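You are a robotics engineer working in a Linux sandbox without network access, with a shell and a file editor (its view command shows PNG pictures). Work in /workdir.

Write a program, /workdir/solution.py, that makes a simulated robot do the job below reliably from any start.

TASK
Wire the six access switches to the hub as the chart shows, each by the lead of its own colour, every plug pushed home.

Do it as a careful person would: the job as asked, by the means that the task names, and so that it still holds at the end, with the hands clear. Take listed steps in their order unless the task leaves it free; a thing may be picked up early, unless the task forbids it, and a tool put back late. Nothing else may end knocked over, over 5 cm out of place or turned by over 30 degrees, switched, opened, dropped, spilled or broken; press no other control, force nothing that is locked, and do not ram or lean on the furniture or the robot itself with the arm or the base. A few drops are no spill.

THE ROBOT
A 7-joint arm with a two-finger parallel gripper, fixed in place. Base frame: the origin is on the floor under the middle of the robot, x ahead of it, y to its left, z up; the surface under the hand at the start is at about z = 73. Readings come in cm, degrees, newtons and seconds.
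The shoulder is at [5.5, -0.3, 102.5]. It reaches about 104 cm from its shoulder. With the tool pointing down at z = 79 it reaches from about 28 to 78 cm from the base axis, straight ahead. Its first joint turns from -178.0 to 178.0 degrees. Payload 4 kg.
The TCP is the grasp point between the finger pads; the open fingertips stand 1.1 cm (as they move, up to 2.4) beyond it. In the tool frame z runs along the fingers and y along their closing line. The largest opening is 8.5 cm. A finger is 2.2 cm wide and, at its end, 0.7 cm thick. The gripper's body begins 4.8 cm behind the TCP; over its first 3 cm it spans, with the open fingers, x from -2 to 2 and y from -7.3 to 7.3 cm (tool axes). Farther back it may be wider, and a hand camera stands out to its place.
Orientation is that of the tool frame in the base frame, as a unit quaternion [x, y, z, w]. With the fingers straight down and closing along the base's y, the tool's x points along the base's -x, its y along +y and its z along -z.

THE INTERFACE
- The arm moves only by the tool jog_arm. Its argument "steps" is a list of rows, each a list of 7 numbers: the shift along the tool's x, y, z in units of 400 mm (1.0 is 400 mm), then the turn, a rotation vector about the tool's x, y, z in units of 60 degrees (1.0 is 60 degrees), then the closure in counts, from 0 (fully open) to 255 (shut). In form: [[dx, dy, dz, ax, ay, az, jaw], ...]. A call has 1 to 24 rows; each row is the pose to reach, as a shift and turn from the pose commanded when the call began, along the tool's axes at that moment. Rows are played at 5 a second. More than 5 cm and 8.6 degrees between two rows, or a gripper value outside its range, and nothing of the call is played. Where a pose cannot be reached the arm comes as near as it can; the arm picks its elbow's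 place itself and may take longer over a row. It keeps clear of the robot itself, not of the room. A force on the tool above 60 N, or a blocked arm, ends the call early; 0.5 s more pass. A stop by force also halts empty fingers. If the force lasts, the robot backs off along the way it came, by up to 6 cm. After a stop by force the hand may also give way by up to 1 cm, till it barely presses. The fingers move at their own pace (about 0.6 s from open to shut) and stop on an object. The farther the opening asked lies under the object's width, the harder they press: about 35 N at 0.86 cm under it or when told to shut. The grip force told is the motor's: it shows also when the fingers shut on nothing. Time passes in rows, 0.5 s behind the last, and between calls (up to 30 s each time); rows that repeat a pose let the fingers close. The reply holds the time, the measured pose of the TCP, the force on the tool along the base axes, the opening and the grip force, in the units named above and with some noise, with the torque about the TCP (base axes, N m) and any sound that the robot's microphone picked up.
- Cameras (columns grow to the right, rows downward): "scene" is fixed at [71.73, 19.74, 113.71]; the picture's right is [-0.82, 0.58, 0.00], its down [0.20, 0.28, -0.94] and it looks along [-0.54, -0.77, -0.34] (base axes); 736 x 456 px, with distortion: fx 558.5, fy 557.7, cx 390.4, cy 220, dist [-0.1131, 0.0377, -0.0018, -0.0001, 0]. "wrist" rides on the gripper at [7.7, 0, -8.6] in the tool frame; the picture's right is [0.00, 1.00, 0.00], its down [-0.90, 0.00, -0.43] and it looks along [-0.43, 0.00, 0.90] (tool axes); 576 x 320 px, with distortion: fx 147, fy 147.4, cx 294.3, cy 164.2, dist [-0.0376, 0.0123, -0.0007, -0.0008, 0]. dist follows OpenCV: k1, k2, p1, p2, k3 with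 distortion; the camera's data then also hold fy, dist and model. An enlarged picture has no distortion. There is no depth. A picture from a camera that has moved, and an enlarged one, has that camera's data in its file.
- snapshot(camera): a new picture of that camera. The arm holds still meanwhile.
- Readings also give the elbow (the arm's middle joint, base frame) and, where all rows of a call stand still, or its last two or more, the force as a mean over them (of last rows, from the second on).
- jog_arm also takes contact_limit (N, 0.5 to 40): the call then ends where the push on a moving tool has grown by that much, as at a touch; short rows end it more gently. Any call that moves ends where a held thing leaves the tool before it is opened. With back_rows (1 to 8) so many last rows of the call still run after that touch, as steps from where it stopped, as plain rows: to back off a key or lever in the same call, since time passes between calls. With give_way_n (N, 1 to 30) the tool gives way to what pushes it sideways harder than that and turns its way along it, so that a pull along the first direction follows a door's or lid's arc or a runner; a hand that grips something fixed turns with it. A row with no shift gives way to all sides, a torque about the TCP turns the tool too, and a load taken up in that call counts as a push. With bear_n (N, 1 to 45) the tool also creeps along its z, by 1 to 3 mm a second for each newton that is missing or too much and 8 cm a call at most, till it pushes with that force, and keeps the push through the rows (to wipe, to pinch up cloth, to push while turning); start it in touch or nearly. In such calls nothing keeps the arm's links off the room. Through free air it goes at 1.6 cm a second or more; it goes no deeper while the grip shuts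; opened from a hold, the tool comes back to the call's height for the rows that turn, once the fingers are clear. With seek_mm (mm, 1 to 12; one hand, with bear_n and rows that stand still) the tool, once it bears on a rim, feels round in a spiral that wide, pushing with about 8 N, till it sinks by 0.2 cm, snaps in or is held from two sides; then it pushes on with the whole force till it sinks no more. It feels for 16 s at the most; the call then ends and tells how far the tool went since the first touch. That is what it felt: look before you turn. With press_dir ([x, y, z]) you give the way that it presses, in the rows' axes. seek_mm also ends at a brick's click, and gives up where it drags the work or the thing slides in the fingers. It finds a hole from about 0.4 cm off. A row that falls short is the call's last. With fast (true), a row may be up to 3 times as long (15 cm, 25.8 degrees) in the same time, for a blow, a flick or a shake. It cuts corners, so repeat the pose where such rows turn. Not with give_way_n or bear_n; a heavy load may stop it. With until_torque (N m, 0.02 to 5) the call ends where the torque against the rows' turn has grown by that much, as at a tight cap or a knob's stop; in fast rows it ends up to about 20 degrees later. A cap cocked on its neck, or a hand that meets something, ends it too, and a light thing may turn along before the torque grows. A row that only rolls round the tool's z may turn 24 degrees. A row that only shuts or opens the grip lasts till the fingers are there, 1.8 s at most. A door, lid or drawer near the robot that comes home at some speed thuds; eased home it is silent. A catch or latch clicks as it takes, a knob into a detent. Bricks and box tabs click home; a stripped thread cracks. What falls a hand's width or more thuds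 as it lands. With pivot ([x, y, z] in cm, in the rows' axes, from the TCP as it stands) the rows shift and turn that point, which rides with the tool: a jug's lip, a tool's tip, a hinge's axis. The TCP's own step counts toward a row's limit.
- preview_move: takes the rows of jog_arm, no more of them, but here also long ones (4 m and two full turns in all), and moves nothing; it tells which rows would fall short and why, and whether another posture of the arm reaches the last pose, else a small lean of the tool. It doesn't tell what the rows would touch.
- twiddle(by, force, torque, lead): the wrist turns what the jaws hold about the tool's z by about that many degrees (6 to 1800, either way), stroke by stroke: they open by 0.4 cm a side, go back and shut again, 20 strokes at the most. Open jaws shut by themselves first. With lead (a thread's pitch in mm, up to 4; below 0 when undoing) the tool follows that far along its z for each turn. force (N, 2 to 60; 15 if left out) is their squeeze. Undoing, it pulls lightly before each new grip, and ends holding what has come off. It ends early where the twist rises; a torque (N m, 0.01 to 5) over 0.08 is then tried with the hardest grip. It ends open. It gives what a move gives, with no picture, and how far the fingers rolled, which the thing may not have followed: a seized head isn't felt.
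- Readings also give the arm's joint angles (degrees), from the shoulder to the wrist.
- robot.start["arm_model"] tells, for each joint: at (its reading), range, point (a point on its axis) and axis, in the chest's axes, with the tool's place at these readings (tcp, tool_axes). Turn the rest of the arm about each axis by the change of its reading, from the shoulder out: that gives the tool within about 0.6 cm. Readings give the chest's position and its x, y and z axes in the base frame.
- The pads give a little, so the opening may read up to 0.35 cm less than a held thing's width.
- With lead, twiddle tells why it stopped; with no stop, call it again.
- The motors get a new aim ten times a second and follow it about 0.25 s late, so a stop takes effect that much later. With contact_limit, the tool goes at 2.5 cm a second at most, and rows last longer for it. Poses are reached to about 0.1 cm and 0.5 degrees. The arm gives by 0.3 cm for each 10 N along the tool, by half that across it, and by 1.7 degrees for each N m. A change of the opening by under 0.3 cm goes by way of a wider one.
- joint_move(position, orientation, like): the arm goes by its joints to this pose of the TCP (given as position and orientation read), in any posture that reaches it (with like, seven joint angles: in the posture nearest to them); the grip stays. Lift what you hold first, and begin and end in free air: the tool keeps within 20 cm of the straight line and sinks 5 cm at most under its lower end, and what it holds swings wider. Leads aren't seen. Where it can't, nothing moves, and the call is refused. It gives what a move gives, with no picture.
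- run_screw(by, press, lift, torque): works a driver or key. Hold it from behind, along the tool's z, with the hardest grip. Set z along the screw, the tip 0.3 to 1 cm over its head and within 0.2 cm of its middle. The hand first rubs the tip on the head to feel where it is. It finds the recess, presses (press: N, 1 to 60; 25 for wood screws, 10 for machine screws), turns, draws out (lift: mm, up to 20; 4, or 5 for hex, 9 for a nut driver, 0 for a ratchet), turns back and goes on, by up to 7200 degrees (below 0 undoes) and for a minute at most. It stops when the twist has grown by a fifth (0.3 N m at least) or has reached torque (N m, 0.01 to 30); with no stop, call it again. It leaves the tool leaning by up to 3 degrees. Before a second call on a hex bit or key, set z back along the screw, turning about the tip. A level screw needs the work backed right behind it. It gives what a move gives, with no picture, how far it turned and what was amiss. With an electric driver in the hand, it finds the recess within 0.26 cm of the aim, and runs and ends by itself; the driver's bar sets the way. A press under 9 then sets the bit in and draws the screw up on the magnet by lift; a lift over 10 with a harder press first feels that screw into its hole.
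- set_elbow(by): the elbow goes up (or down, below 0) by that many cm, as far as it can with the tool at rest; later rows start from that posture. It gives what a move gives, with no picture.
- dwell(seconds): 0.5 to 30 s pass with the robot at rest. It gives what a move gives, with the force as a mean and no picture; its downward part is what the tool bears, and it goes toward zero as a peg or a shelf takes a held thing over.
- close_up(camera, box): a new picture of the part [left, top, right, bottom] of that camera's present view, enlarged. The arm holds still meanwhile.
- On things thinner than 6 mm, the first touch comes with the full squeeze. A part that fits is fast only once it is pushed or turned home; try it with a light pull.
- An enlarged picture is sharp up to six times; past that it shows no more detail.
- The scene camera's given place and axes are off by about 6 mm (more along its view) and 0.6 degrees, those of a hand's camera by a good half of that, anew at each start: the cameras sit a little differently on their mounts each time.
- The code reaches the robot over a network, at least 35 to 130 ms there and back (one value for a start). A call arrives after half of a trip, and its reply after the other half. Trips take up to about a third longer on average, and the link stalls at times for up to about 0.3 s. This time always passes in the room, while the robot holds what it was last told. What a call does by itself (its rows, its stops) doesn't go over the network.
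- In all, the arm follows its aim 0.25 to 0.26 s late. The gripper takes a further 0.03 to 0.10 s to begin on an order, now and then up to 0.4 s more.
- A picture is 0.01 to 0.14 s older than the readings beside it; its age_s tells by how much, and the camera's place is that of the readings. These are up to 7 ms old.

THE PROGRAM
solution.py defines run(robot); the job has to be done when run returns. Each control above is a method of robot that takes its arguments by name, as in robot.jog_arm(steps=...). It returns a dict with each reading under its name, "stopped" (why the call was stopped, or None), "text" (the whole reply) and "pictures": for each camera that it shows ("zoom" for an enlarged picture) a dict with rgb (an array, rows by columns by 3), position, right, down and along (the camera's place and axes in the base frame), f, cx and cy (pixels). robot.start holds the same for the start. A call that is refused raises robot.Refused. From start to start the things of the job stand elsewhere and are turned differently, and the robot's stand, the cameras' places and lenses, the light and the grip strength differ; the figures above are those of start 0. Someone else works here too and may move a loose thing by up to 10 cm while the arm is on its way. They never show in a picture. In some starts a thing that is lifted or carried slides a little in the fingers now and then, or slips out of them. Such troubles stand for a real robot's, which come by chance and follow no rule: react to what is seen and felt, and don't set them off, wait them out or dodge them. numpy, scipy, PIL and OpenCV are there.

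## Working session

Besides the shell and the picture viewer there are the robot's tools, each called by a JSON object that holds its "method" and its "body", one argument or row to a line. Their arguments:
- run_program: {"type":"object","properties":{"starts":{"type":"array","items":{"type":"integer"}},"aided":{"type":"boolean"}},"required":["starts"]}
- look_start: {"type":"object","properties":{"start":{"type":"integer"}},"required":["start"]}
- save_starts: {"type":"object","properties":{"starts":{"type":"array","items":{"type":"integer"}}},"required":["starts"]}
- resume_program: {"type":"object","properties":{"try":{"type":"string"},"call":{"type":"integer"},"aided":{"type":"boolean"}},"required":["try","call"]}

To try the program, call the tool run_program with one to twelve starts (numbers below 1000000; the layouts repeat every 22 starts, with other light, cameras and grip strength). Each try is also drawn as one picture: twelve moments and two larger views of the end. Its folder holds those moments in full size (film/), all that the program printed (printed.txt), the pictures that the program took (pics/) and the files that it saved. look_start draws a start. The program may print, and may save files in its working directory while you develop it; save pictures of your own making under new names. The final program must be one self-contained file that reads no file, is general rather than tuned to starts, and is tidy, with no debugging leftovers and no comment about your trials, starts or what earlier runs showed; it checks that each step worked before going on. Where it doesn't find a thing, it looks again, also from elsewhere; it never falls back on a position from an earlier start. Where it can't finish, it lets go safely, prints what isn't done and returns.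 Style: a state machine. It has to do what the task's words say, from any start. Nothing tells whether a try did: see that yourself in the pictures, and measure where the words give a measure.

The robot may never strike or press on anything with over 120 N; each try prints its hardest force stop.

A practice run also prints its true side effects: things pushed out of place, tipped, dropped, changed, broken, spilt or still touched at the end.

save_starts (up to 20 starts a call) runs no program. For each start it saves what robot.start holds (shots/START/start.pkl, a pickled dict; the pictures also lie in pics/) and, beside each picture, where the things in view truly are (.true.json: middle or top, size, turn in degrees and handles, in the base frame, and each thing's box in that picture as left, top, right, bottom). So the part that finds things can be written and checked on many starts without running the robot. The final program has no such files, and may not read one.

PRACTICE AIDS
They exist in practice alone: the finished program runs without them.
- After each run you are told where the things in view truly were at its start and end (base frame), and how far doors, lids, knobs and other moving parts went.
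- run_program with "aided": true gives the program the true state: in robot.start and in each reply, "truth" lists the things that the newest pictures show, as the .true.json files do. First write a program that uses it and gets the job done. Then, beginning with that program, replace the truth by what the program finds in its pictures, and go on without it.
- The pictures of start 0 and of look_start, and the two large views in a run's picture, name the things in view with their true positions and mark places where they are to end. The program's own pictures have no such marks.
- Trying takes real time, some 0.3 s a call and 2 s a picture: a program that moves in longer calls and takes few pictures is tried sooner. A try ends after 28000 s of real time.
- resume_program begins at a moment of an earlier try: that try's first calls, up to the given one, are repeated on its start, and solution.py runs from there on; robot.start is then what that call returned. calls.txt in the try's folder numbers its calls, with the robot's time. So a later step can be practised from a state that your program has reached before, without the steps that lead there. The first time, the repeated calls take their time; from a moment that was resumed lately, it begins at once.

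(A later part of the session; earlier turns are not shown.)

```bash
cd /workdir && cat src/g_job.py
```

```text
# ---------------------------------------------------------------- the job

class State(Enum):
    FIND_ROW = auto()
    MEASURE_SOCKETS = auto()
    READ_CHART = auto()
    SURVEY = auto()
    CHOOSE = auto()
    PICK = auto()
    PINCH = auto()
    CARRY = auto()
    INSERT = auto()
    RELEASE = auto()
    PUT_DOWN = auto()
    INSPECT = auto()
    SEAT = auto()
    PARK = auto()
    DONE = auto()


# Where the pin is tried, along and across the hand's lean; the camera tells the first less well.
DABS = ((0, 0), (0.17, 0), (-0.17, 0), (0, 0.16), (0, -0.16), (0.34, 0), (-0.34, 0), (0.2, 0.16), (-0.2, -0.16),
        (0.2, -0.16), (-0.2, 0.16))


def socket_name(index):
    return f"hub socket {index + 1}" if index < 6 else f"the {COLOURS[index - 6]} switch"


def row_frame(caps, shoulder):
    """The middle of a row of caps, its direction, and the direction away from the robot."""
    points = np.array(list(caps.values()))
    middle = points.mean(0)
    across = np.linalg.svd(points - middle)[2][0]
    away = np.cross(UP, across)
    sign = np.sign(away @ (middle - shoulder))
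    return middle, sign * across, sign * away


class Job:
    """Each state is a method of the same name that returns the next state."""

    def __init__(self, robot):
        self.robot, self.arm = robot, Arm(robot)
        self.scene = View(robot.start["pictures"]["scene"])
        self.bench = self.chart = self.leads = self.room = None
        self.colour = self.plug = self.socket = self.grasp = self.held = self.berth = None
        self.plugged, self.doubtful, self.checked = {}, set(), set()
        self.setbacks = Counter()
        self.tried = []

    def run(self, state=State.FIND_ROW):
        while state is not State.DONE:
            log("STATE", state.name, clock(self.arm))
            state = getattr(self, state.name.lower())()

    def again(self, what, times):
        """Counts a repetition; True while there have been no more than so many."""
        self.setbacks[what] += 1
        return self.setbacks[what] <= times

    def travel(self, goal, *then, height=None):
        """Goes up, across above the leads and down to a pose, in a posture that also suits the poses after it."""
        arm = self.arm
        if height is None:
            height = max(TABLE_Z + 15, self.room.top + 5 if self.room else 0)
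        behind = [(arm.pose, arm.joints)]
        for pose, joints in plan_route(arm, self.chart, goal, arm.best_posture(goal, *then)[0], height):
            if not (arm.swing(pose, joints) or arm.go(pose, limit=6)) or np.linalg.norm(arm.force) > 8:
                log("TRAVEL FAILED", len(behind), arm.reply["stopped"], arm.pose.place, pose.place, goal.place, arm.joints, joints, arm.force)
                for step in reversed(behind):
                    arm.swing(*step)
                return False
            behind.append((pose, joints))
        return True

    # ------------------------------------------------------------ getting to know the bench

    def find_row(self):
        arm = self.arm
        caps = find_caps(self.scene, TABLE_Z)
        for yaw, tilt, distance in ((0, 10, 38), (0, 0, 44), (25, 18, 40), (-25, 18, 40), (0, 25, 42)):
            if len(caps) < 2:
                caps = self.scan_for_caps()
            if len(caps) < 2:
                break
            middle, _, away = row_frame(caps, arm.shoulder)
            self.travel(arm.aimed_at(middle, heading(away) + yaw, tilt, distance), height=TABLE_Z + 28)
            caps = in_line({**caps, **find_caps(arm.snapshot(), TABLE_Z)})
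            if len(caps) == len(COLOURS):
                self.bench = self.rough_bench(caps, yaw, tilt)
                if self.bench:
                    return State.MEASURE_SOCKETS
        print("The switches and the hub were not found.")
        return State.PARK

    def scan_for_caps(self):
        arm, caps = self.arm, {}
        for bearing in heading(arm.pose.place - arm.shoulder) + np.array([0, -35, 35, 70]):
            place = np.r_[(arm.shoulder + 38 * level(bearing))[:2], TABLE_Z + 36]
            self.travel(Pose(place, tool_axes(bearing, 10)), height=place[2])
            caps = max(caps, in_line({**caps, **find_caps(arm.snapshot(), TABLE_Z)}), key=len)
        return caps

    def rough_bench(self, caps, yaw, tilt):
        arm = self.arm
        middle, across, away = row_frame(caps, arm.shoulder)
        self.travel(arm.aimed_at(middle, heading(away) + yaw, tilt, 33))
        view = arm.close_up(box_around([middle - 12 * across, middle + 12 * across], 5))
        hub = find_hub(view, middle + (HUB_HEIGHT - CAP_HEIGHT) * UP, across)
        if hub is None:
            return None
        sockets = {}
        for side in (-1, 1):
            group = {colour: cap for colour, cap in caps.items() if side * (cap - middle) @ across > 0}
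            view = arm.close_up(box_around(list(group.values()), 7))
            for colour, cap in group.items():
                guess = cap + CAP_TO_SOCKET * away + (BLOCK_HEIGHT - CAP_HEIGHT) * UP
                found = find_socket(view, guess, colour, 2.5)
                sockets[colour] = guess if found is None else found
        return Bench([*hub, *(sockets[colour] for colour in range(len(COLOURS)))])

    def measure_sockets(self):
        arm, bench = self.arm, self.bench
        groups = bench.groups()
        spread = 15 * self.setbacks["sockets"]
        for group, yaw, tilt in ((0, 0, 0), (0, 70, 15), (1, 80, -10), (1, 0, -12), (2, 10, 0), (2, -75, 15),
                                 (1, -90, 30)):
            pose = arm.aimed_at(bench.sockets[groups[group]].mean(0), heading(bench.away) + yaw + spread, tilt, 23)
            if arm.strain(pose) < 1 and self.travel(pose, height=TABLE_Z + 12):
                before = arm.pose  # dev
                arm.jog([arm.pose])
                log("settle", (arm.pose.place - before.place).round(2), before.turn_to(arm.pose).round(2), (pose.place - before.place).round(2), arm.joints.round())
                for sockets in (bench.sockets[group] for group in groups):
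                    wide = arm.wide_view()
                    if wide.sees(sockets.mean(0), 20) and unit(wide.place - sockets.mean(0))[2] > 0.55:
                        bench.look(arm.close_up(box_around(sockets, 2)), 1.2)
        if len(bench.sightings) >= 25:
            arm.mount, misses = bench.adjust(arm.mount)
            log("calib", len(misses), misses.mean(), misses.max(), [bench.times_seen(k) for k in range(12)])
            log("sockets", bench.sockets.tolist())
            log("mount", arm.mount.tolist())
            if np.median(misses) < 0.04:
                return State.READ_CHART
        if self.again("sockets", 2):
            return State.FIND_ROW
        print("The sockets could not be measured.")
        return State.PARK

    def read_chart(self):
        arm, bench = self.arm, self.bench
        box = [bench.point(x, y, z) for x in (-36, 26) for y, z in ((28, 0), (46, 24))]
        for yaw, tilt, distance in ((0, 50, 42), (20, 45, 38), (-20, 45, 38), (0, 35, 45)):
            self.travel(arm.aimed_at(bench.point(-5, 38, 13), heading(bench.away) + yaw, tilt, distance))
            self.chart = read_chart(arm.close_up(box), bench) \
                or read_chart(View(zoom_on(self.robot, "scene", self.scene, box)), bench)
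            if self.chart:
                log("chart", [*map(float, self.chart.foot), heading(self.chart.across)])
                log("wiring", self.chart.wiring)
                return State.SURVEY
        print("The chart could not be read.")
        return State.PARK

    # ------------------------------------------------------------ deciding

    def survey(self):
        arm, bench = self.arm, self.bench
        stations = [Pose.holding(arm.lens_place, bench.point(across, away, 39), heading(bench.away), tilt)
                    for across, away, tilt in ((-17, 4, 14), (0, 22, -4), (15, 4, 14))]
        if np.linalg.norm(stations[2].place - arm.pose.place) < np.linalg.norm(stations[0].place - arm.pose.place):
            stations.reverse()
        views = []
        for station in stations:
            if not self.travel(station):
                return State.SURVEY if self.again("travel", 4) else State.PARK
            views.append(arm.mosaic([bench.point(x, y) for x in (-46, 46) for y in (-13, 35)]))
        keep_survey(self, views)
        self.doubtful = {index for index in self.plugged if socket_is_bare(views, bench.sockets[index])}
        self.leads = Leads(views, bench, self.chart)
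        self.room = Room(bench, self.chart, set(self.plugged), self.leads.points)
        return State.CHOOSE

    def open_sockets(self, colour):
        """The sockets that a lead has yet to go into, its switch's first."""
        return [index for index in (6 + colour, self.chart.wiring[colour]) if index not in self.plugged]

    def loose_plugs(self, colour):
        standing = [self.bench.sockets[index] for index, own in self.plugged.items() if own == colour]
        plugs = [plug for plug in self.leads.plugs[colour]
                 if all(distance_to_segment(plug.middle, socket, socket + 3 * UP) > 1.0 for socket in standing)]
        return [settled(plug, self.bench.table_z, 0.3) for plug in plugs]

    def anchor(self, colour):
        """Where the other end of a lead is held by a socket, or None."""
        return next((self.bench.sockets[index] + (BARREL_LENGTH + RELIEF_LENGTH) * UP
                     for index, own in self.plugged.items() if own == colour), None)

    def rank(self, colour):
        """Low for the lead that should come next: one that is begun, else the nearest that lies under no other.

        A lead whose sockets are close together waits, as its slack may fall over other sockets.
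        """
        bench = self.bench
        distance = np.mean(np.abs(bench.local(self.room.cables[colour])[:, 1]))
        covers = sum(bool(self.open_sockets(other)) for other in self.leads.covered_by[colour])
        slack = np.linalg.norm(bench.sockets[6 + colour] - bench.sockets[self.chart.wiring[colour]]) < 11
        return 0.15 * distance + 3 * covers + 2.8 * slack + 1.2 * self.setbacks[colour] \
            + 9 * len(self.open_sockets(colour))

    def choose(self):
        if len(self.plugged) == len(self.bench.sockets):
            self.doubtful = set(self.plugged)
        if self.doubtful - self.checked:
            return State.INSPECT
        if len(self.plugged) == len(self.bench.sockets) or not self.again("rounds", 70):
            return State.PARK
        least, best = np.inf, None
        for rank, colour in sorted((self.rank(colour), colour) for colour in range(len(COLOURS))
                                   if self.open_sockets(colour) and len(self.room.cables[colour]) > 20):
            log("  rank", COLOURS[colour], round(rank, 1), self.leads.covered_by[colour])
            for cost, *move in self.moves_for(colour, least - rank):
                if rank + cost < least:
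                    least, best, self.colour = rank + cost, move, colour
        if best is None:
            return State.SURVEY if self.again("no move", 2) else State.PARK
        state, self.plug, self.socket, self.grasp = best
        log("chosen", state.name, COLOURS[self.colour], self.bench.local(self.grasp.pose.place).round(1), "to", self.socket, "cost", round(self.grasp.cost, 2), "tilt", round(self.grasp.pose.tilt))
        return state

    def plan_pick(self, room, plug, socket):
        """The best grasp of a plug for this socket; with no socket, for shifting it."""
        if socket is None:
            return plan_shallow_grasp(self.arm, room, plug)
        return plan_grasp(self.arm, room, plug, hold_costs(plan_berths(self.arm, room, socket, plug.colour)))

    def moves_for(self, colour, budget):
        """What can be done next with a lead for less than `budget`: rows of cost, state, plug, socket and grasp.

        The end towards its switch goes first, since the other way round the cable curls about the hub's plug.  An end
        that can't be taken for plugging is shifted.
        """
        arm, bench, room = self.arm, self.bench, self.room
        points, sockets, anchor = room.cables[colour], self.open_sockets(colour), self.anchor(colour)
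        outward = np.sign(bench.local(bench.sockets[6 + colour])[0]) * bench.across
        plugs = sorted(self.loose_plugs(colour)[:len(sockets)], key=lambda plug: -plug.middle @ outward)
        if len(plugs) == 1 and anchor is None and (plugs[0].middle - points.mean(0)) @ outward < 0:
            plugs.insert(0, None)
        first, second = [*plugs, None, None][:2]
        moves = []
        for penalty, state, plug, socket in ((0, State.PICK, first, sockets[0]), (2.5, State.PICK, first, None),
                                             (3, State.PINCH, first, None), (8, State.PICK, second, sockets[-1])):
            if penalty >= min([budget, *(move[0] for move in moves)]):
                break
            if state is State.PINCH:
                grasp = plan_pinch(arm, room, colour, self.cable_from(colour, plug, outward)[:22], self.tried)
            else:
                grasp = plug and self.plan_pick(room, plug, socket)
                penalty += 1.5 * sum(np.linalg.norm(plug.middle - place) < 1 for place in self.tried) if grasp else 0
            log("  move", COLOURS[colour], penalty, state.name, plug and state is State.PICK and (bench.local(plug.middle).round(1), round(wrap(heading(plug.way) - heading(bench.across))), round(plug.pitch)), grasp and (round(float(grasp.width), 1), round(float(grasp.cost), 2)))
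            if grasp:
                moves.append((penalty + grasp.cost, state, plug, socket, grasp))
        return moves

    def cable_from(self, colour, plug, outward):
        """The line of a lead's cable from this plug on; with no plug, from the end that is to go in next."""
        points, anchor = self.room.cables[colour], self.anchor(colour)
        if plug:
            return trace_cable(points[distance_to_segment(points, plug.face, plug.tail) > 1.0], plug.tail)
        return trace_cable(points, points[(points @ outward).argmin()] if anchor is None else anchor)[::-1]

    # ------------------------------------------------------------ taking a plug

    def setback(self, why):
        print(f"{COLOURS[self.colour]} lead: {why}")
        self.setbacks[self.colour] += 1

    def steer(self, pose, point, tolerance):
        """Goes to a pose, and trims it till this point of the tool frame is where it should be."""
        arm = self.arm
        arm.go(pose, step=1.5)
        for _ in range(10):
            miss = pose.to_base(point) - arm.pose.to_base(point)
            if np.linalg.norm(miss * [1, 1, 0.4]) < tolerance:
                return True
            arm.go(arm.pose.shifted(0.8 * miss) if arm.pose.is_near(pose, 1, 0.8) else pose)
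        return np.linalg.norm(miss) < 3 * tolerance

    def look_closely(self, plug, grasp):
        """Two close views of a plug, from either side of it and above the leads; None if the hand can't get there."""
        arm, room = self.arm, self.room
        for height in (8, 11, 14, 18, 22):
            back = max((height + 13) * np.tan(np.radians(grasp.pose.tilt - 29)) - 4, 4)
            over = grasp.pose.shifted(height * UP - back * level(grasp.pose.yaw))
            poses = [over.shifted(aside * level(over.yaw + 90)) for aside in (-7, -3.5, 0, 3.5, 7)]
            poses = [pose for pose in poses if arm.strain(pose, grasp.pose) < 1
                     and room.hand_clearance([pose], grasp.width) > 0.8]
            if room.brush([*poses, grasp.pose.shifted(height * UP)], grasp.width) < 0.1:
                break
        poses = sorted(poses[:1] + poses[-1:], key=lambda pose: np.linalg.norm(pose.place - arm.pose.place))
        views = []
        for pose in poses or [grasp.pose.shifted(height * UP)]:
            if not (arm.go(pose) if views else self.travel(pose, *poses, grasp.pose)):
                return None
            views.append(arm.close_up(box_around([plug.face, plug.tail], 2.3)))
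        log("look", height, len(poses), arm.joints.round())
        return views

    def take(self, grasp):
        """Brings the open fingers down on a lead and shuts them; False if something is in their way."""
        arm = self.arm
        self.checked.clear()
        if abs(arm.width - grasp.width) > 0.15:
            arm.grip(grasp.width)
        arm.go(grasp.pose.shifted((arm.pose.place[2] - grasp.pose.place[2]) * UP), grasp.pose.shifted(3 * UP), step=2.5)
        if self.steer(grasp.pose.shifted(1.3 * UP), FINGER_CORNER, 0.1):
            arm.go(arm.pose.shifted((grasp.pose.place[2] - arm.pose.place[2] - 0.03) * UP), step=0.3, limit=3)
        log("down", (arm.pose.place - grasp.pose.place).round(2), "w", arm.width, round(grasp.width, 1), arm.force, bool(arm.reply["stopped"]))
        if arm.pose.place[2] > grasp.pose.place[2] + 0.25:
            self.setback("something is in the fingers' way")
            return False
        arm.grip(0)
        return True

    def back_off(self, width):
        """Opens the fingers and draws them back."""
        arm = self.arm
        arm.grip(width)
        arm.go(arm.pose.shifted(5 * UP), step=1)
        return State.SURVEY

    def pick(self):
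        arm, table_z = self.arm, self.bench.table_z
        self.tried.append(self.plug.middle)
        arm.grip(self.grasp.width)
        views = self.look_closely(self.plug, self.grasp)
        plug = views and fit_loose_plug(views, self.plug)
        if plug: log("refit", (plug.middle - self.plug.middle).round(2), "z", round(plug.middle[2] - table_z, 2), "pitch", round(plug.pitch, 1), "yaw", round(wrap(heading(plug.way) - heading(self.plug.way)), 1), "fit", round(plug.score, 2))  # dev
        if not plug or plug.score < 0.55:
            self.setback("the plug is not where it was seen")
            return State.SURVEY
        room = self.room.with_cables(cables_near(views, plug.middle, table_z))
        grasp = self.plan_pick(room, settled(plug, table_z, 0.13), self.socket)
        log("regrasp", grasp and (float(round(grasp.cost, 2)), float(round(grasp.width, 1)), round(grasp.pose.tilt)))
        if grasp is None or grasp.cost > self.grasp.cost + 2:
            self.setback("there is no room for the fingers")
            return State.SURVEY
        if not self.take(grasp):
            return self.back_off(grasp.width)
        if abs(arm.width - 2 * BARREL_RADIUS) > 0.15:
            self.setback("the fingers did not shut on the plug alone")
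            return self.back_off(grasp.width)
        self.held = grasp.held
        arm.go(arm.pose.shifted(4 * UP), step=1)
        if self.socket is None:
            log("shallow", arm.width)
            return State.PUT_DOWN
        self.measure_hold()
        self.setbacks["attempts"] = 0
        return State.CARRY

    def pinch(self):
        arm, grasp = self.arm, self.grasp
        self.tried.append(grasp.pose.to_base(FINGER_CORNER * UP))
        arm.grip(grasp.width)
        if not self.travel(grasp.pose.shifted(8 * UP), grasp.pose) or not self.take(grasp):
            return self.back_off(grasp.width)
        log("pinched", arm.width)
        if arm.width < CABLE_RADIUS:
            self.setback("the fingers missed the cable")
            return self.back_off(grasp.width)
        self.held = grasp.held
        arm.go(arm.pose.shifted(4 * UP), step=1)
        return State.PUT_DOWN

    def measure_hold(self):
        """Measures how the plug sits in the fingers; False if it isn't seen there."""
        arm = self.arm
        guess = self.held.carried_to(arm.pose)
        plug = fit_held_plug(arm.close_up([guess.at(2.3), guess.at(-4.3)]), guess, arm.pose.axes[:, 1])
        change, normal = plug.at(PIN_LENGTH) - guess.at(PIN_LENGTH), np.cross(arm.pose.axes[:, 1], guess.way)  # dev
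        log("hold", "tip", np.round([change @ guess.way, change @ normal, change @ arm.pose.axes[:, 1]], 2), "tilt", np.degrees([plug.way @ normal, plug.way @ arm.pose.axes[:, 1]]).round(1), "fit", round(plug.score, 2), "w", arm.width)
        if plug.score > 0.65:
            self.held = plug.seen_from(arm.pose)
        return plug.score > 0.65

    # ------------------------------------------------------------ plugging it in

    def carry(self):
        arm, bench = self.arm, self.bench
        berth = plan_plugging(arm, self.room, self.socket, self.held)
        if berth is None or not self.again("attempts", 3):
            self.setback("the plug did not go in" if berth else "there is no way to stand over its socket")
            return State.PUT_DOWN
        self.berth = berth.pose
        waiting = stand_off(bench, self.berth).shifted((self.setbacks["attempts"] - 1) * UP)
        arrived = self.travel(waiting, self.berth, self.berth.backed(5), height=bench.table_z + 15)
        log("berth lean", round(wrap(self.berth.yaw - heading(bench.away))), "tilt", round(self.berth.tilt), "cost", round(berth.cost, 2), arm.joints.round())
        if arm.width < 2 * BARREL_RADIUS - 0.3:
            self.setback("the plug slipped out")
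            return self.back_off(3.0)
        return State.INSERT if arrived else State.CARRY

    def gap(self):
        """How far the held plug's face is above its socket."""
        return self.held.carried_to(self.arm.pose).face[2] - self.bench.sockets[self.socket, 2]

    def pin_at(self, offset):
        """The hand that has the plug upright with the tip of its pin that far from the socket's middle."""
        pose = plugging_pose(self.bench.sockets[self.socket] + offset, self.held, self.berth.yaw)
        return pose.shifted(-PIN_LENGTH * pose.axes @ self.held.way)

    def find_hole(self):
        """Brings the pin in from the side and dabs it on the socket, then around it, till it sinks in."""
        arm, yaw = self.arm, self.berth.yaw
        arm.go(self.pin_at(2.5 * self.bench.away + 0.7 * UP), self.pin_at(0.7 * UP), step=1)
        for ahead, aside in DABS:
            self.steer(self.pin_at(ahead * level(yaw) + aside * level(yaw + 90) + 0.3 * UP), self.held.at(PIN_LENGTH), 0.05)
            arm.press(6, 8)
            log("dab", ahead, aside, round(self.gap(), 2), ((arm.pose.to_base(self.held.at(PIN_LENGTH)) - self.bench.sockets[self.socket]) @ np.array([level(yaw), level(yaw + 90)]).T).round(2), arm.force)
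            if self.gap() < PIN_LENGTH - 0.35:
                return True
            arm.go(arm.pose.shifted(0.6 * UP))
        return False

    def push_home(self):
        arm = self.arm
        arm.heard = ""
        for force in (14, 22):
            arm.press(force, 8)
            log("push", round(self.gap(), 2), ((self.held.carried_to(arm.pose).face - self.bench.sockets[self.socket]) @ np.array([level(self.berth.yaw), level(self.berth.yaw + 90)]).T).round(2), arm.force, arm.heard)
            if "snap" in arm.heard:
                return True
        return False

    def insert(self):
        arm = self.arm
        if not self.measure_hold():
            return State.CARRY
        berth = plugging_pose(self.bench.sockets[self.socket], self.held, self.berth.yaw)
        if self.room.hand_clearance([berth], arm.width, self.socket) < 0.15 or arm.strain(berth) >= 1:
            log("berth unfit")
            return State.CARRY
        if self.find_hole() and self.push_home():
            self.plugged[self.socket] = self.colour
            return State.RELEASE
        film(self, f"failed{self.setbacks['attempts']}")
        arm.go(arm.pose.shifted(2.5 * UP), step=0.5)
        return State.CARRY

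    def release(self):
        arm = self.arm
        arm.grip(RELEASE_WIDTH)
        arm.go(arm.pose.backed(6), step=0.5, limit=5)
        socket = self.bench.sockets[self.socket]  # dev
        log("released", arm.force, arm.reply["stopped"], "gap", standing_gap(arm.close_up([socket - 1.5 * UP, socket + 5.5 * UP]), socket, self.colour))
        film(self, "released")
        return State.SURVEY

    def put_down(self):
        arm = self.arm
        pose = plan_laying(arm, self.room, self.held, self.anchor(self.colour))
        log("lay", pose and (self.bench.local(pose.place).round(1), round(wrap(pose.yaw - heading(self.bench.across)))))
        if pose and self.travel(pose.shifted(3 * UP), pose, height=self.bench.table_z + 11):
            arm.go(pose.shifted(0.1 * UP), step=0.4, limit=4)
        state = self.back_off(3.0)
        film(self, "laid")
        return state

    # ------------------------------------------------------------ finishing

    def measure_gaps(self, group):
        """How far the plugs in these sockets stand out; one that no view shows well is left out."""
        arm, bench, gaps = self.arm, self.bench, {}
        target = bench.sockets[group].mean(0) + 2 * UP
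        stations = []
        for lean, tilt in product(range(-120, 121, 15), (-35, -25, -10)):
            pose = arm.aimed_at(target, heading(bench.away) + lean, tilt, 24)
            if arm.strain(pose) < 0.9 and self.room.hand_clearance([pose], arm.width) > 2:
                stations.append((abs(lean) / 40 + (tilt + 35) / 15 + 5 * self.room.brush([pose], arm.width), pose))
        for _ in range(4):
            if len(gaps) == len(group) or not stations:
                break
            pose = min(stations, key=lambda station: station[0])[1]
            stations = [station for station in stations if abs(wrap(station[1].yaw - pose.yaw)) > 20]
            if not self.travel(pose):
                continue
            for index in set(group) - set(gaps):
                socket = bench.sockets[index]
                gap = standing_gap(arm.close_up([socket - 1.5 * UP, socket + 5.5 * UP]), socket, self.plugged[index])
                if gap is not None:
                    gaps[index] = gap
            log("inspect", round(wrap(pose.yaw - heading(bench.away))), round(pose.tilt), {int(k): round(float(g), 2) for k, g in gaps.items()})
        return gaps

    def inspect(self):
        for group in self.bench.groups():
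            group = [index for index in group if index in self.doubtful - self.checked]
            gaps = self.measure_gaps(group) if group else {}
            for index in group:
                if gaps.get(index, np.inf) > SEATED_GAP:
                    if self.again(("seat", index), 2 if index in gaps else 1):
                        self.socket, self.colour = index, self.plugged[index]
                        self.plug = Plug(self.colour, self.bench.sockets[index] + gaps.get(index, 0) * UP, -UP)
                        return State.SEAT
                    print(f"The plug in {socket_name(index)} was pushed but is not seen to be home.")
                self.checked.add(index)
        return State.CHOOSE

    def seat(self):
        """Takes hold of a plug that stands out of its socket, or that is not seen there, and pushes it."""
        arm = self.arm
        berths = plan_berths(arm, self.room, self.socket, self.colour)
        if not berths:
            return State.CHOOSE
        berth = min(berths.values(), key=lambda berth: berth.cost)
        self.held = berth.held
        self.berth = plugging_pose(self.plug.face, self.held, berth.pose.yaw)
        self.checked.clear()
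        arm.grip(RELEASE_WIDTH)
        if not self.travel(self.berth.backed(6), self.berth):
            return State.SURVEY
        self.steer(self.berth.backed(2), FINGER_CORNER, 0.1)
        if arm.go(self.berth, step=0.4, limit=4):
            arm.grip(0)
            log("seat", self.socket, self.gap(), arm.width)
            if arm.width < 2 * BARREL_RADIUS - 0.3:
                self.setback("a plug has come out")
                del self.plugged[self.socket]
            else:
                self.push_home()
        return State.RELEASE

    def park(self):
        arm = self.arm
        bearing = heading((self.bench.origin if self.bench else arm.pose.place) - arm.shoulder)
        self.travel(Pose(np.r_[(arm.shoulder + 40 * level(bearing))[:2], TABLE_Z + 34], tool_axes(bearing, 0)))
        log("home", sorted(self.plugged))
        missing = [socket_name(index) for index in range(2 * len(COLOURS)) if index not in self.plugged]
        print(f"Not done: no plug in {', '.join(missing)}." if missing else "All six leads are plugged in.")
        return State.DONE


def run(robot):
    Job(robot).run()
```

```bash
cd /workdir && cat src/f_room.py
```

```text
# ---------------------------------------------------------------- room for the hand

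def hand_balls(width):
    """Balls that fill the hand and its mouth: centres in the tool frame, radii, and which are fingertips."""
    half = width / 2
    finger = [(x, half + 0.35, z, 0.35) for x in (0.28, 0.82) for z in (2.1, 1.6, 1.05, 0.5)]
    finger += [(0.55, half + 0.7, -0.2, 0.7), (0.55, half + 0.75, -1.2, 0.75), (0.6, half + 1.2, -2.0, 0.85),
               (1.1, 0.7 * half + 0.9, -3.5, 1.0), (1.1, 0.4 * half + 1.2, -5.2, 1.0), (0.4, 4.6, -7.3, 1.5)]
    finger += [(0.4, y, z, 0.9) for y, z in np.linspace((half + 2.4, -2.7), (5.5 + 0.25 * half, -6.4), 5)]
    balls = [(sx * x, sy * y, z, r) for x, y, z, r in finger for sx in (-1, 1) for sy in (-1, 1)]
    balls += [(0, y, -7.4, 2.2) for y in (-2.4, 0, 2.4)] + [(0, 0, z, 3.9) for z in (-11.5, -14)]
    balls += [(0, 0, z, 4.9) for z in range(-17, -38, -4)] + [(8, 0, -9.7, 2.0), (5.5, 0, -11, 1.3)]
    balls += [(-4.1, y, z, 1.6) for y in (-1.3, 0, 1.3) for z in (-9.7, -11.4)]
    balls += [(6, y, -15.5, 2.4) for y in (-3, 0, 3)] + [(x, 0, z, 0.5) for x in (-0.5, 0.5) for z in (1.2, 0, -1.2, -2.4)]
    balls = np.array(balls, float)
    return balls[:, :3], balls[:, 3], balls[:, 3] < 0.5


def box_distance(points, low, high):
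    return np.linalg.norm(np.maximum(np.maximum(np.subtract(low, points), np.subtract(points, high)), 0), axis=-1)


def post_distance(points, top, radius):
    offset = points - top
    return np.hypot(np.maximum(np.hypot(offset[..., 0], offset[..., 1]) - radius, 0), np.maximum(offset[..., 2], 0))


class Room:
    """What the hand has to keep off: the firm things, and the leads, which give way."""

    def __init__(self, bench, chart, taken, cables):
        self.bench, self.chart, self.taken, self.cables = bench, chart, taken, cables
        self.trees = [cKDTree(points) for points in cables]
        self.top = max([bench.table_z, *(np.sort(points[:, 2])[-5] for points in cables if len(points) > 5)])

    def with_cables(self, cables):
        return Room(self.bench, self.chart, self.taken, [np.vstack(both) for both in zip(self.cables, cables)])

    def without_flat_cables(self):
        return Room(self.bench, self.chart, self.taken,
                    [points[points[:, 2] > self.bench.table_z + 0.8] for points in self.cables])

    def clearance(self, points, but=None):
        """Distance to the hub, the switches, the chart and the standing plugs but the one in socket `but`."""
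        bench = self.bench
        local = bench.local(points)
        folded = np.concatenate([np.abs(local[..., :1]), local[..., 1:]], -1)
        distances = [self.chart.clearance(points) - 0.4, box_distance(local, *HUB_BOX), box_distance(folded, *HUB_FEET)]
        for cap, socket in zip(bench.caps, bench.local(bench.sockets[6:])):
            distances.append(post_distance(points, cap, CAP_RADIUS + 0.5))
            distances.append(box_distance(local - socket, *BLOCK_BOX))
        for index in self.taken - {but}:
            top = bench.sockets[index] + (BARREL_LENGTH + RELIEF_LENGTH) * UP
            distances.append(post_distance(points, top, BARREL_RADIUS))
        return np.min(distances, 0)

    def hand_clearance(self, poses, width, but=None):
        """The least gap between hand and firm things; the fingertips may come nearer, and touch the table."""
        centres, radii, tips = hand_balls(width)
        points = np.array([pose.to_base(centres) for pose in poses])
        gaps = self.clearance(points, but) - radii + 0.2 * tips
        return min(gaps.min(), (points[..., 2] - radii)[:, ~tips].min() - self.bench.table_z)

    def lead_distance(self, points, but=None):
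        return np.min([tree.query(points, distance_upper_bound=8)[0].clip(max=8)
                       for colour, tree in enumerate(self.trees) if colour != but], 0)

    def brush(self, poses, width, but=None):
        """How deep the hand dips into leads other than the one of colour `but`, summed over these poses."""
        centres, radii, _ = hand_balls(width)
        points = np.array([pose.to_base(centres) for pose in poses])
        return np.maximum(radii - self.lead_distance(points, but), 0).max(1).sum()

    def pinch_gap(self, pose, width, but):
        """The gap between other leads and the space that the fingertips sweep as they shut."""
        span = np.linspace(-width / 2 - 0.7, width / 2 + 0.7, 13)
        points = [(x, y, z) for x in np.linspace(-1.05, 1.05, 6) for y in span for z in (2.35, 1.9, 1.4, 0.9)]
        return self.lead_distance(pose.to_base(points), but).min()

    def snare_gap(self, pose, width, but):
        """The gap between other leads and the way down of the fingers' mouth: what crosses that gets caught."""
        mouth = pose.to_base([(0, y, FINGER_CORNER[2]) for y in np.linspace(-width / 2, width / 2, 5)])
        return self.lead_distance(mouth + np.arange(2, 24, 0.5)[:, None, None] * UP, but).min()


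# ---------------------------------------------------------------- planning

def plan_route(arm, chart, goal, posture, height):
    """Poses with their postures that lead up to `height`, across and down to a goal, keeping off the chart."""
    centres, radii, _ = hand_balls(arm.width)

    def misses(joints, even, place):
        pose = arm.hand_at(joints)
        points = pose.to_base(centres)
        crowding = [height - 3 - (points[:, 2] - radii).min(),
                    2.5 - (chart.clearance(points) - radii).min() if chart else 0,
                    (pose.tilt - 65) / 10, *(np.abs(joints) - JOINT_LIMITS) / 2]
        return np.r_[pose.place - place, (joints - even) / 8, 3 * np.maximum(crowding, 0)]

    count = int(max(np.linalg.norm(goal.place - arm.pose.place) / 16, np.abs(posture - arm.joints).max() / 35)) + 1
    route = []
    for even, place in zip(np.linspace(arm.joints, posture, count + 1), np.linspace(arm.pose.place, goal.place, count + 1)):
        joints = least_squares(misses, even, args=(even, np.r_[place[:2], max(place[2], height)]), ftol=1e-3).x
        route.append((arm.hand_at(joints), joints))
    return [step for step in route if not step[0].is_near(arm.pose, 2, 6) and not step[0].is_near(goal, 2, 6)] \
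        + [(goal, posture)]


@dataclass
class Grasp:
    """A pose of the hand, its opening, how hard it is to get there, and the plug as it will sit in the tool frame."""
    pose: Pose
    width: float
    cost: float
    held: Plug = None


def tip_corner(tilt):
    """The fingertips' lower corner in the tool frame."""
    return FINGER_CORNER * [np.clip(tilt / 20, -1, 1), 1, 1]


def nominal_hold(colour, angle, behind):
    """A plug in the tool frame at `angle` to the fingers, whose corner is `behind` its face and flush with its side."""
    way = turn(LEFT, angle) @ UP
    return Plug(colour, FINGER_CORNER + behind * way + BARREL_RADIUS * np.cross(LEFT, way), way)


def opening(skew, play):
    """How wide the fingers open to come down skew on a plug."""
    return (2 * BARREL_RADIUS + 2.2 * abs(np.sin(np.radians(skew)))) / np.cos(np.radians(skew)) + play


def reach_cost(arm, room, pose, width, colour):
    """What it takes to bring the open fingers down to a pose on a lead; inf if they can't get there."""
    descent = [pose.shifted(height * UP) for height in (0, 1.5, 4, 8)]
    gap = room.pinch_gap(pose, width, colour)
    if gap < 0.18:
        return np.inf
    strain, firm = arm.strain(descent[0], descent[-1]), room.hand_clearance(descent, width)
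    snare = room.snare_gap(pose, width, colour)
    if strain >= 1 or firm < 0.3 or snare < 0.5:
        return np.inf
    return 2 * strain ** 2 + max(0.8 - firm, 0) + 8 * max(0.5 - gap, 0) + 2 * max(1.2 - snare, 0) \
        + 0.3 * room.brush(descent, width, colour)


def plan_grasp(arm, room, plug, holds):
    """The best way to take a loose plug so that it can be plugged in, or None.

    `holds` gives a cost for each angle between plug and fingers.  These may come `skew` to the plug, as they turn it
    into line when they shut.
    """
    def choice_cost(choice):
        skew, angle, behind, play = choice
        return abs(skew) / 20 + holds[angle] + abs(behind - 2.1) + 0.6 * (1.4 - play)

    best = None
    for choice in sorted(product((0, 12, -12, 24, -24, 36, -36), holds, (2.1, 1.8, 2.35), (1.4, 0.9, 0.55)),
                         key=choice_cost):
        if best and choice_cost(choice) > best.cost - 0.1:
            break
        skew, angle, behind, play = choice
        tilt = 90 + plug.pitch - angle
        width = opening(skew, play)
        held = nominal_hold(plug.colour, angle, behind)
        pose = Pose.holding(held.at(-behind), plug.at(-behind), heading(plug.way) + skew, tilt)
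        pose = pose.shifted(max(room.bench.table_z - pose.to_base(tip_corner(tilt))[2], 0) * UP)
        cost = choice_cost(choice) + reach_cost(arm, room, pose, width, plug.colour)
        if cost < (best.cost if best else np.inf):
            best = Grasp(pose, width, cost, held)
    return best


def plan_shallow_grasp(arm, room, plug):
    """The best way to shift a plug with the fingertips, keeping them above the cables that lie beside it, or None."""
    room, best = room.without_flat_cables(), None
    for skew, behind, play, flip in product((0, 15, -15, 30, -30, 45, -45), (1.4, 0.7, 2.1), (1.2, 0.6), (0, 180)):
        cost = abs(skew) / 20 + abs(behind - 1.4) + 0.6 * (1.2 - play) + flip / 360
        if best and cost > best.cost - 0.1:
            continue
        middle = plug.at(-behind)
        tips = np.r_[middle[:2], max(middle[2] - BARREL_RADIUS, room.bench.table_z + 2 * CABLE_RADIUS)]
        pose = Pose.holding(tip_corner(0), tips, heading(plug.way) + skew + flip, 0)
        width = opening(skew, play)
        cost += reach_cost(arm, room, pose, width, plug.colour)
        if cost < (best.cost if best else np.inf):
            way = level(heading(plug.way) + skew)
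            best = Grasp(pose, width, cost, Plug(plug.colour, middle + behind * way, way).seen_from(pose))
    return best


def plan_pinch(arm, room, colour, line, tried):
    """The best way to take a lead by its cable near the start of `line`, or None; `tried` are places to shun."""
    lengths = np.r_[0, np.cumsum(np.linalg.norm(np.diff(line, axis=0), axis=1))]
    best = None
    for index in range(1, len(line) - 1):
        point, way = line[index], unit(line[index - 1] - line[index + 1])
        if abs(way[2]) > 0.75 or room.clearance(point) < 0.3:
            continue
        base = lengths[index] / 5 + 3 * sum(np.linalg.norm(point - place) < 2 for place in tried)
        for skew, tilt, width, flip in product((0, 25, -25, 45, -45), (25, 45, 0, -25), (2.2, 1.3), (0, 180)):
            cost = base + abs(skew) / 30 + abs(tilt - 25) / 60 + 0.5 * (2.2 - width) + flip / 360
            if best and cost > best.cost - 0.1:
                continue
            width += abs(skew) / 30
            corner = np.r_[point[:2], max(point[2] - 0.9, room.bench.table_z)]
            pose = Pose.holding(tip_corner(tilt), corner, heading(way) + skew + flip, tilt)
            cost += reach_cost(arm, room, pose, width, colour)
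            if cost < (best.cost if best else np.inf):
                ahead = min(lengths[index], 6) + RELIEF_LENGTH + BARREL_LENGTH
                along = level(heading(way) + skew)
                best = Grasp(pose, width, cost, Plug(colour, corner + 0.4 * UP + ahead * along, along).seen_from(pose))
    return best


def plan_laying(arm, room, held, anchor):
    """Where to lay a held plug so that it is easy to take again, or None; `anchor` is its lead's other end.

    An anchored cable pushes its plug along unless it lies nearly stretched.
    """
    bench, now = room.bench, held.carried_to(arm.pose)
    tilt = float(np.clip(wrap(90 * np.sign(held.way[0]) - np.degrees(np.arctan2(held.way[0], held.way[2]))), -30, 50))
    options = []
    for across, away, lean in product(range(-39, 40, 3), range(8, 27, 2), range(0, 181, 20)):
        way = level(heading(bench.across) + lean)
        plug = Plug(held.colour, bench.point(across, away, BARREL_RADIUS) + way * BARREL_LENGTH / 2, way)
        cost = np.linalg.norm(plug.middle - now.middle) / 20 + abs(away - 14) / 12 + 1 - way[:2] @ now.way[:2]
        if anchor is None:
            cost += abs(way @ bench.away)
        else:
            span = np.linalg.norm(plug.tail - anchor)
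            cost += abs(wrap(heading(plug.tail - anchor) - heading(way))) / 20 + abs(span - 32) / 3
            if span > CABLE_LENGTH - 6:
                continue
        options.append((cost, plug))
    spines = np.array([plug.at(np.arange(-5.0, 3.0)) for _, plug in options])
    space = np.minimum(room.lead_distance(spines, held.colour), room.clearance(spines) - 1).min(1)
    costs = np.array([cost for cost, _ in options]) + 2 * np.maximum(2.5 - space, 0)
    for plug in (options[index][1] for index in costs.argsort()[:80]):
        pose = Pose.holding(held.middle, plug.middle, heading(plug.way) + (180 if held.way[0] < 0 else 0), tilt)
        lowest = pose.to_base([tip_corner(tilt), held.face, held.at(-BARREL_LENGTH)])[:, 2] \
            - [0, BARREL_RADIUS, BARREL_RADIUS]
        pose = pose.shifted((bench.table_z - lowest.min()) * UP)
        if reach_cost(arm, room, pose, 3.0, held.colour) < 2:
            grasp = plan_grasp(arm, room, plug, HOLDS)
            if grasp and grasp.cost < 2:
                return pose
    return None


def plugging_pose(socket, held, yaw):
    """The hand that has the plug `held` (in the tool frame) upright and home in the socket."""
    axes = tool_axes(yaw, -np.degrees(np.arctan2(held.way[0], held.way[2])))
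    axes = turn(level(yaw), np.degrees(np.arcsin(held.way[1]))) @ axes
    return Pose(socket - axes @ held.face, axes)


def stand_off(bench, berth):
    """Where the hand waits before it brings a plug to its socket, pushing other leads aside."""
    return berth.shifted(2.5 * bench.away + (PIN_LENGTH + 2.5) * UP)


def plan_plugging(arm, room, index, held):
    """The best pose of the hand for a plug that is home in a socket, or None.

    The hand leans away from the robot if it can, which tips the cable towards the robot, off the loose leads.
    """
    best = None
    for lean in sorted(range(-180, 180, 10), key=abs):
        cost = (lean / (50 if index < 6 else 75)) ** 2
        if best and cost > best.cost:
            break
        pose = plugging_pose(room.bench.sockets[index], held, heading(room.bench.away) + lean)
        sweep = [stand_off(room.bench, pose), pose, pose.shifted(2 * UP), pose.backed(2), pose.backed(5)]
        firm, strain = room.hand_clearance(sweep, RELEASE_WIDTH, but=index), arm.strain(*sweep)
        if firm > 0.3 and strain < 1:
            cost += 2 * strain ** 2 + max(1.0 - firm, 0) + 0.25 * room.brush(sweep, RELEASE_WIDTH, held.colour)
            if best is None or cost < best.cost:
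                best = Grasp(pose, RELEASE_WIDTH, cost, held)
    return best


def plan_berths(arm, room, index, colour):
    """For each angle of hold with which a plug can go into this socket, the best pose of the hand."""
    berths = {angle: plan_plugging(arm, room, index, nominal_hold(colour, angle, 2.1)) for angle in HOLDS}
    return {angle: berth for angle, berth in berths.items() if berth}


def hold_costs(berths):
    """What each angle of hold costs more than the best of them."""
    costs = {angle: HOLDS[angle] + berth.cost for angle, berth in berths.items()}
    return {angle: cost - min(costs.values()) for angle, cost in costs.items()}
```

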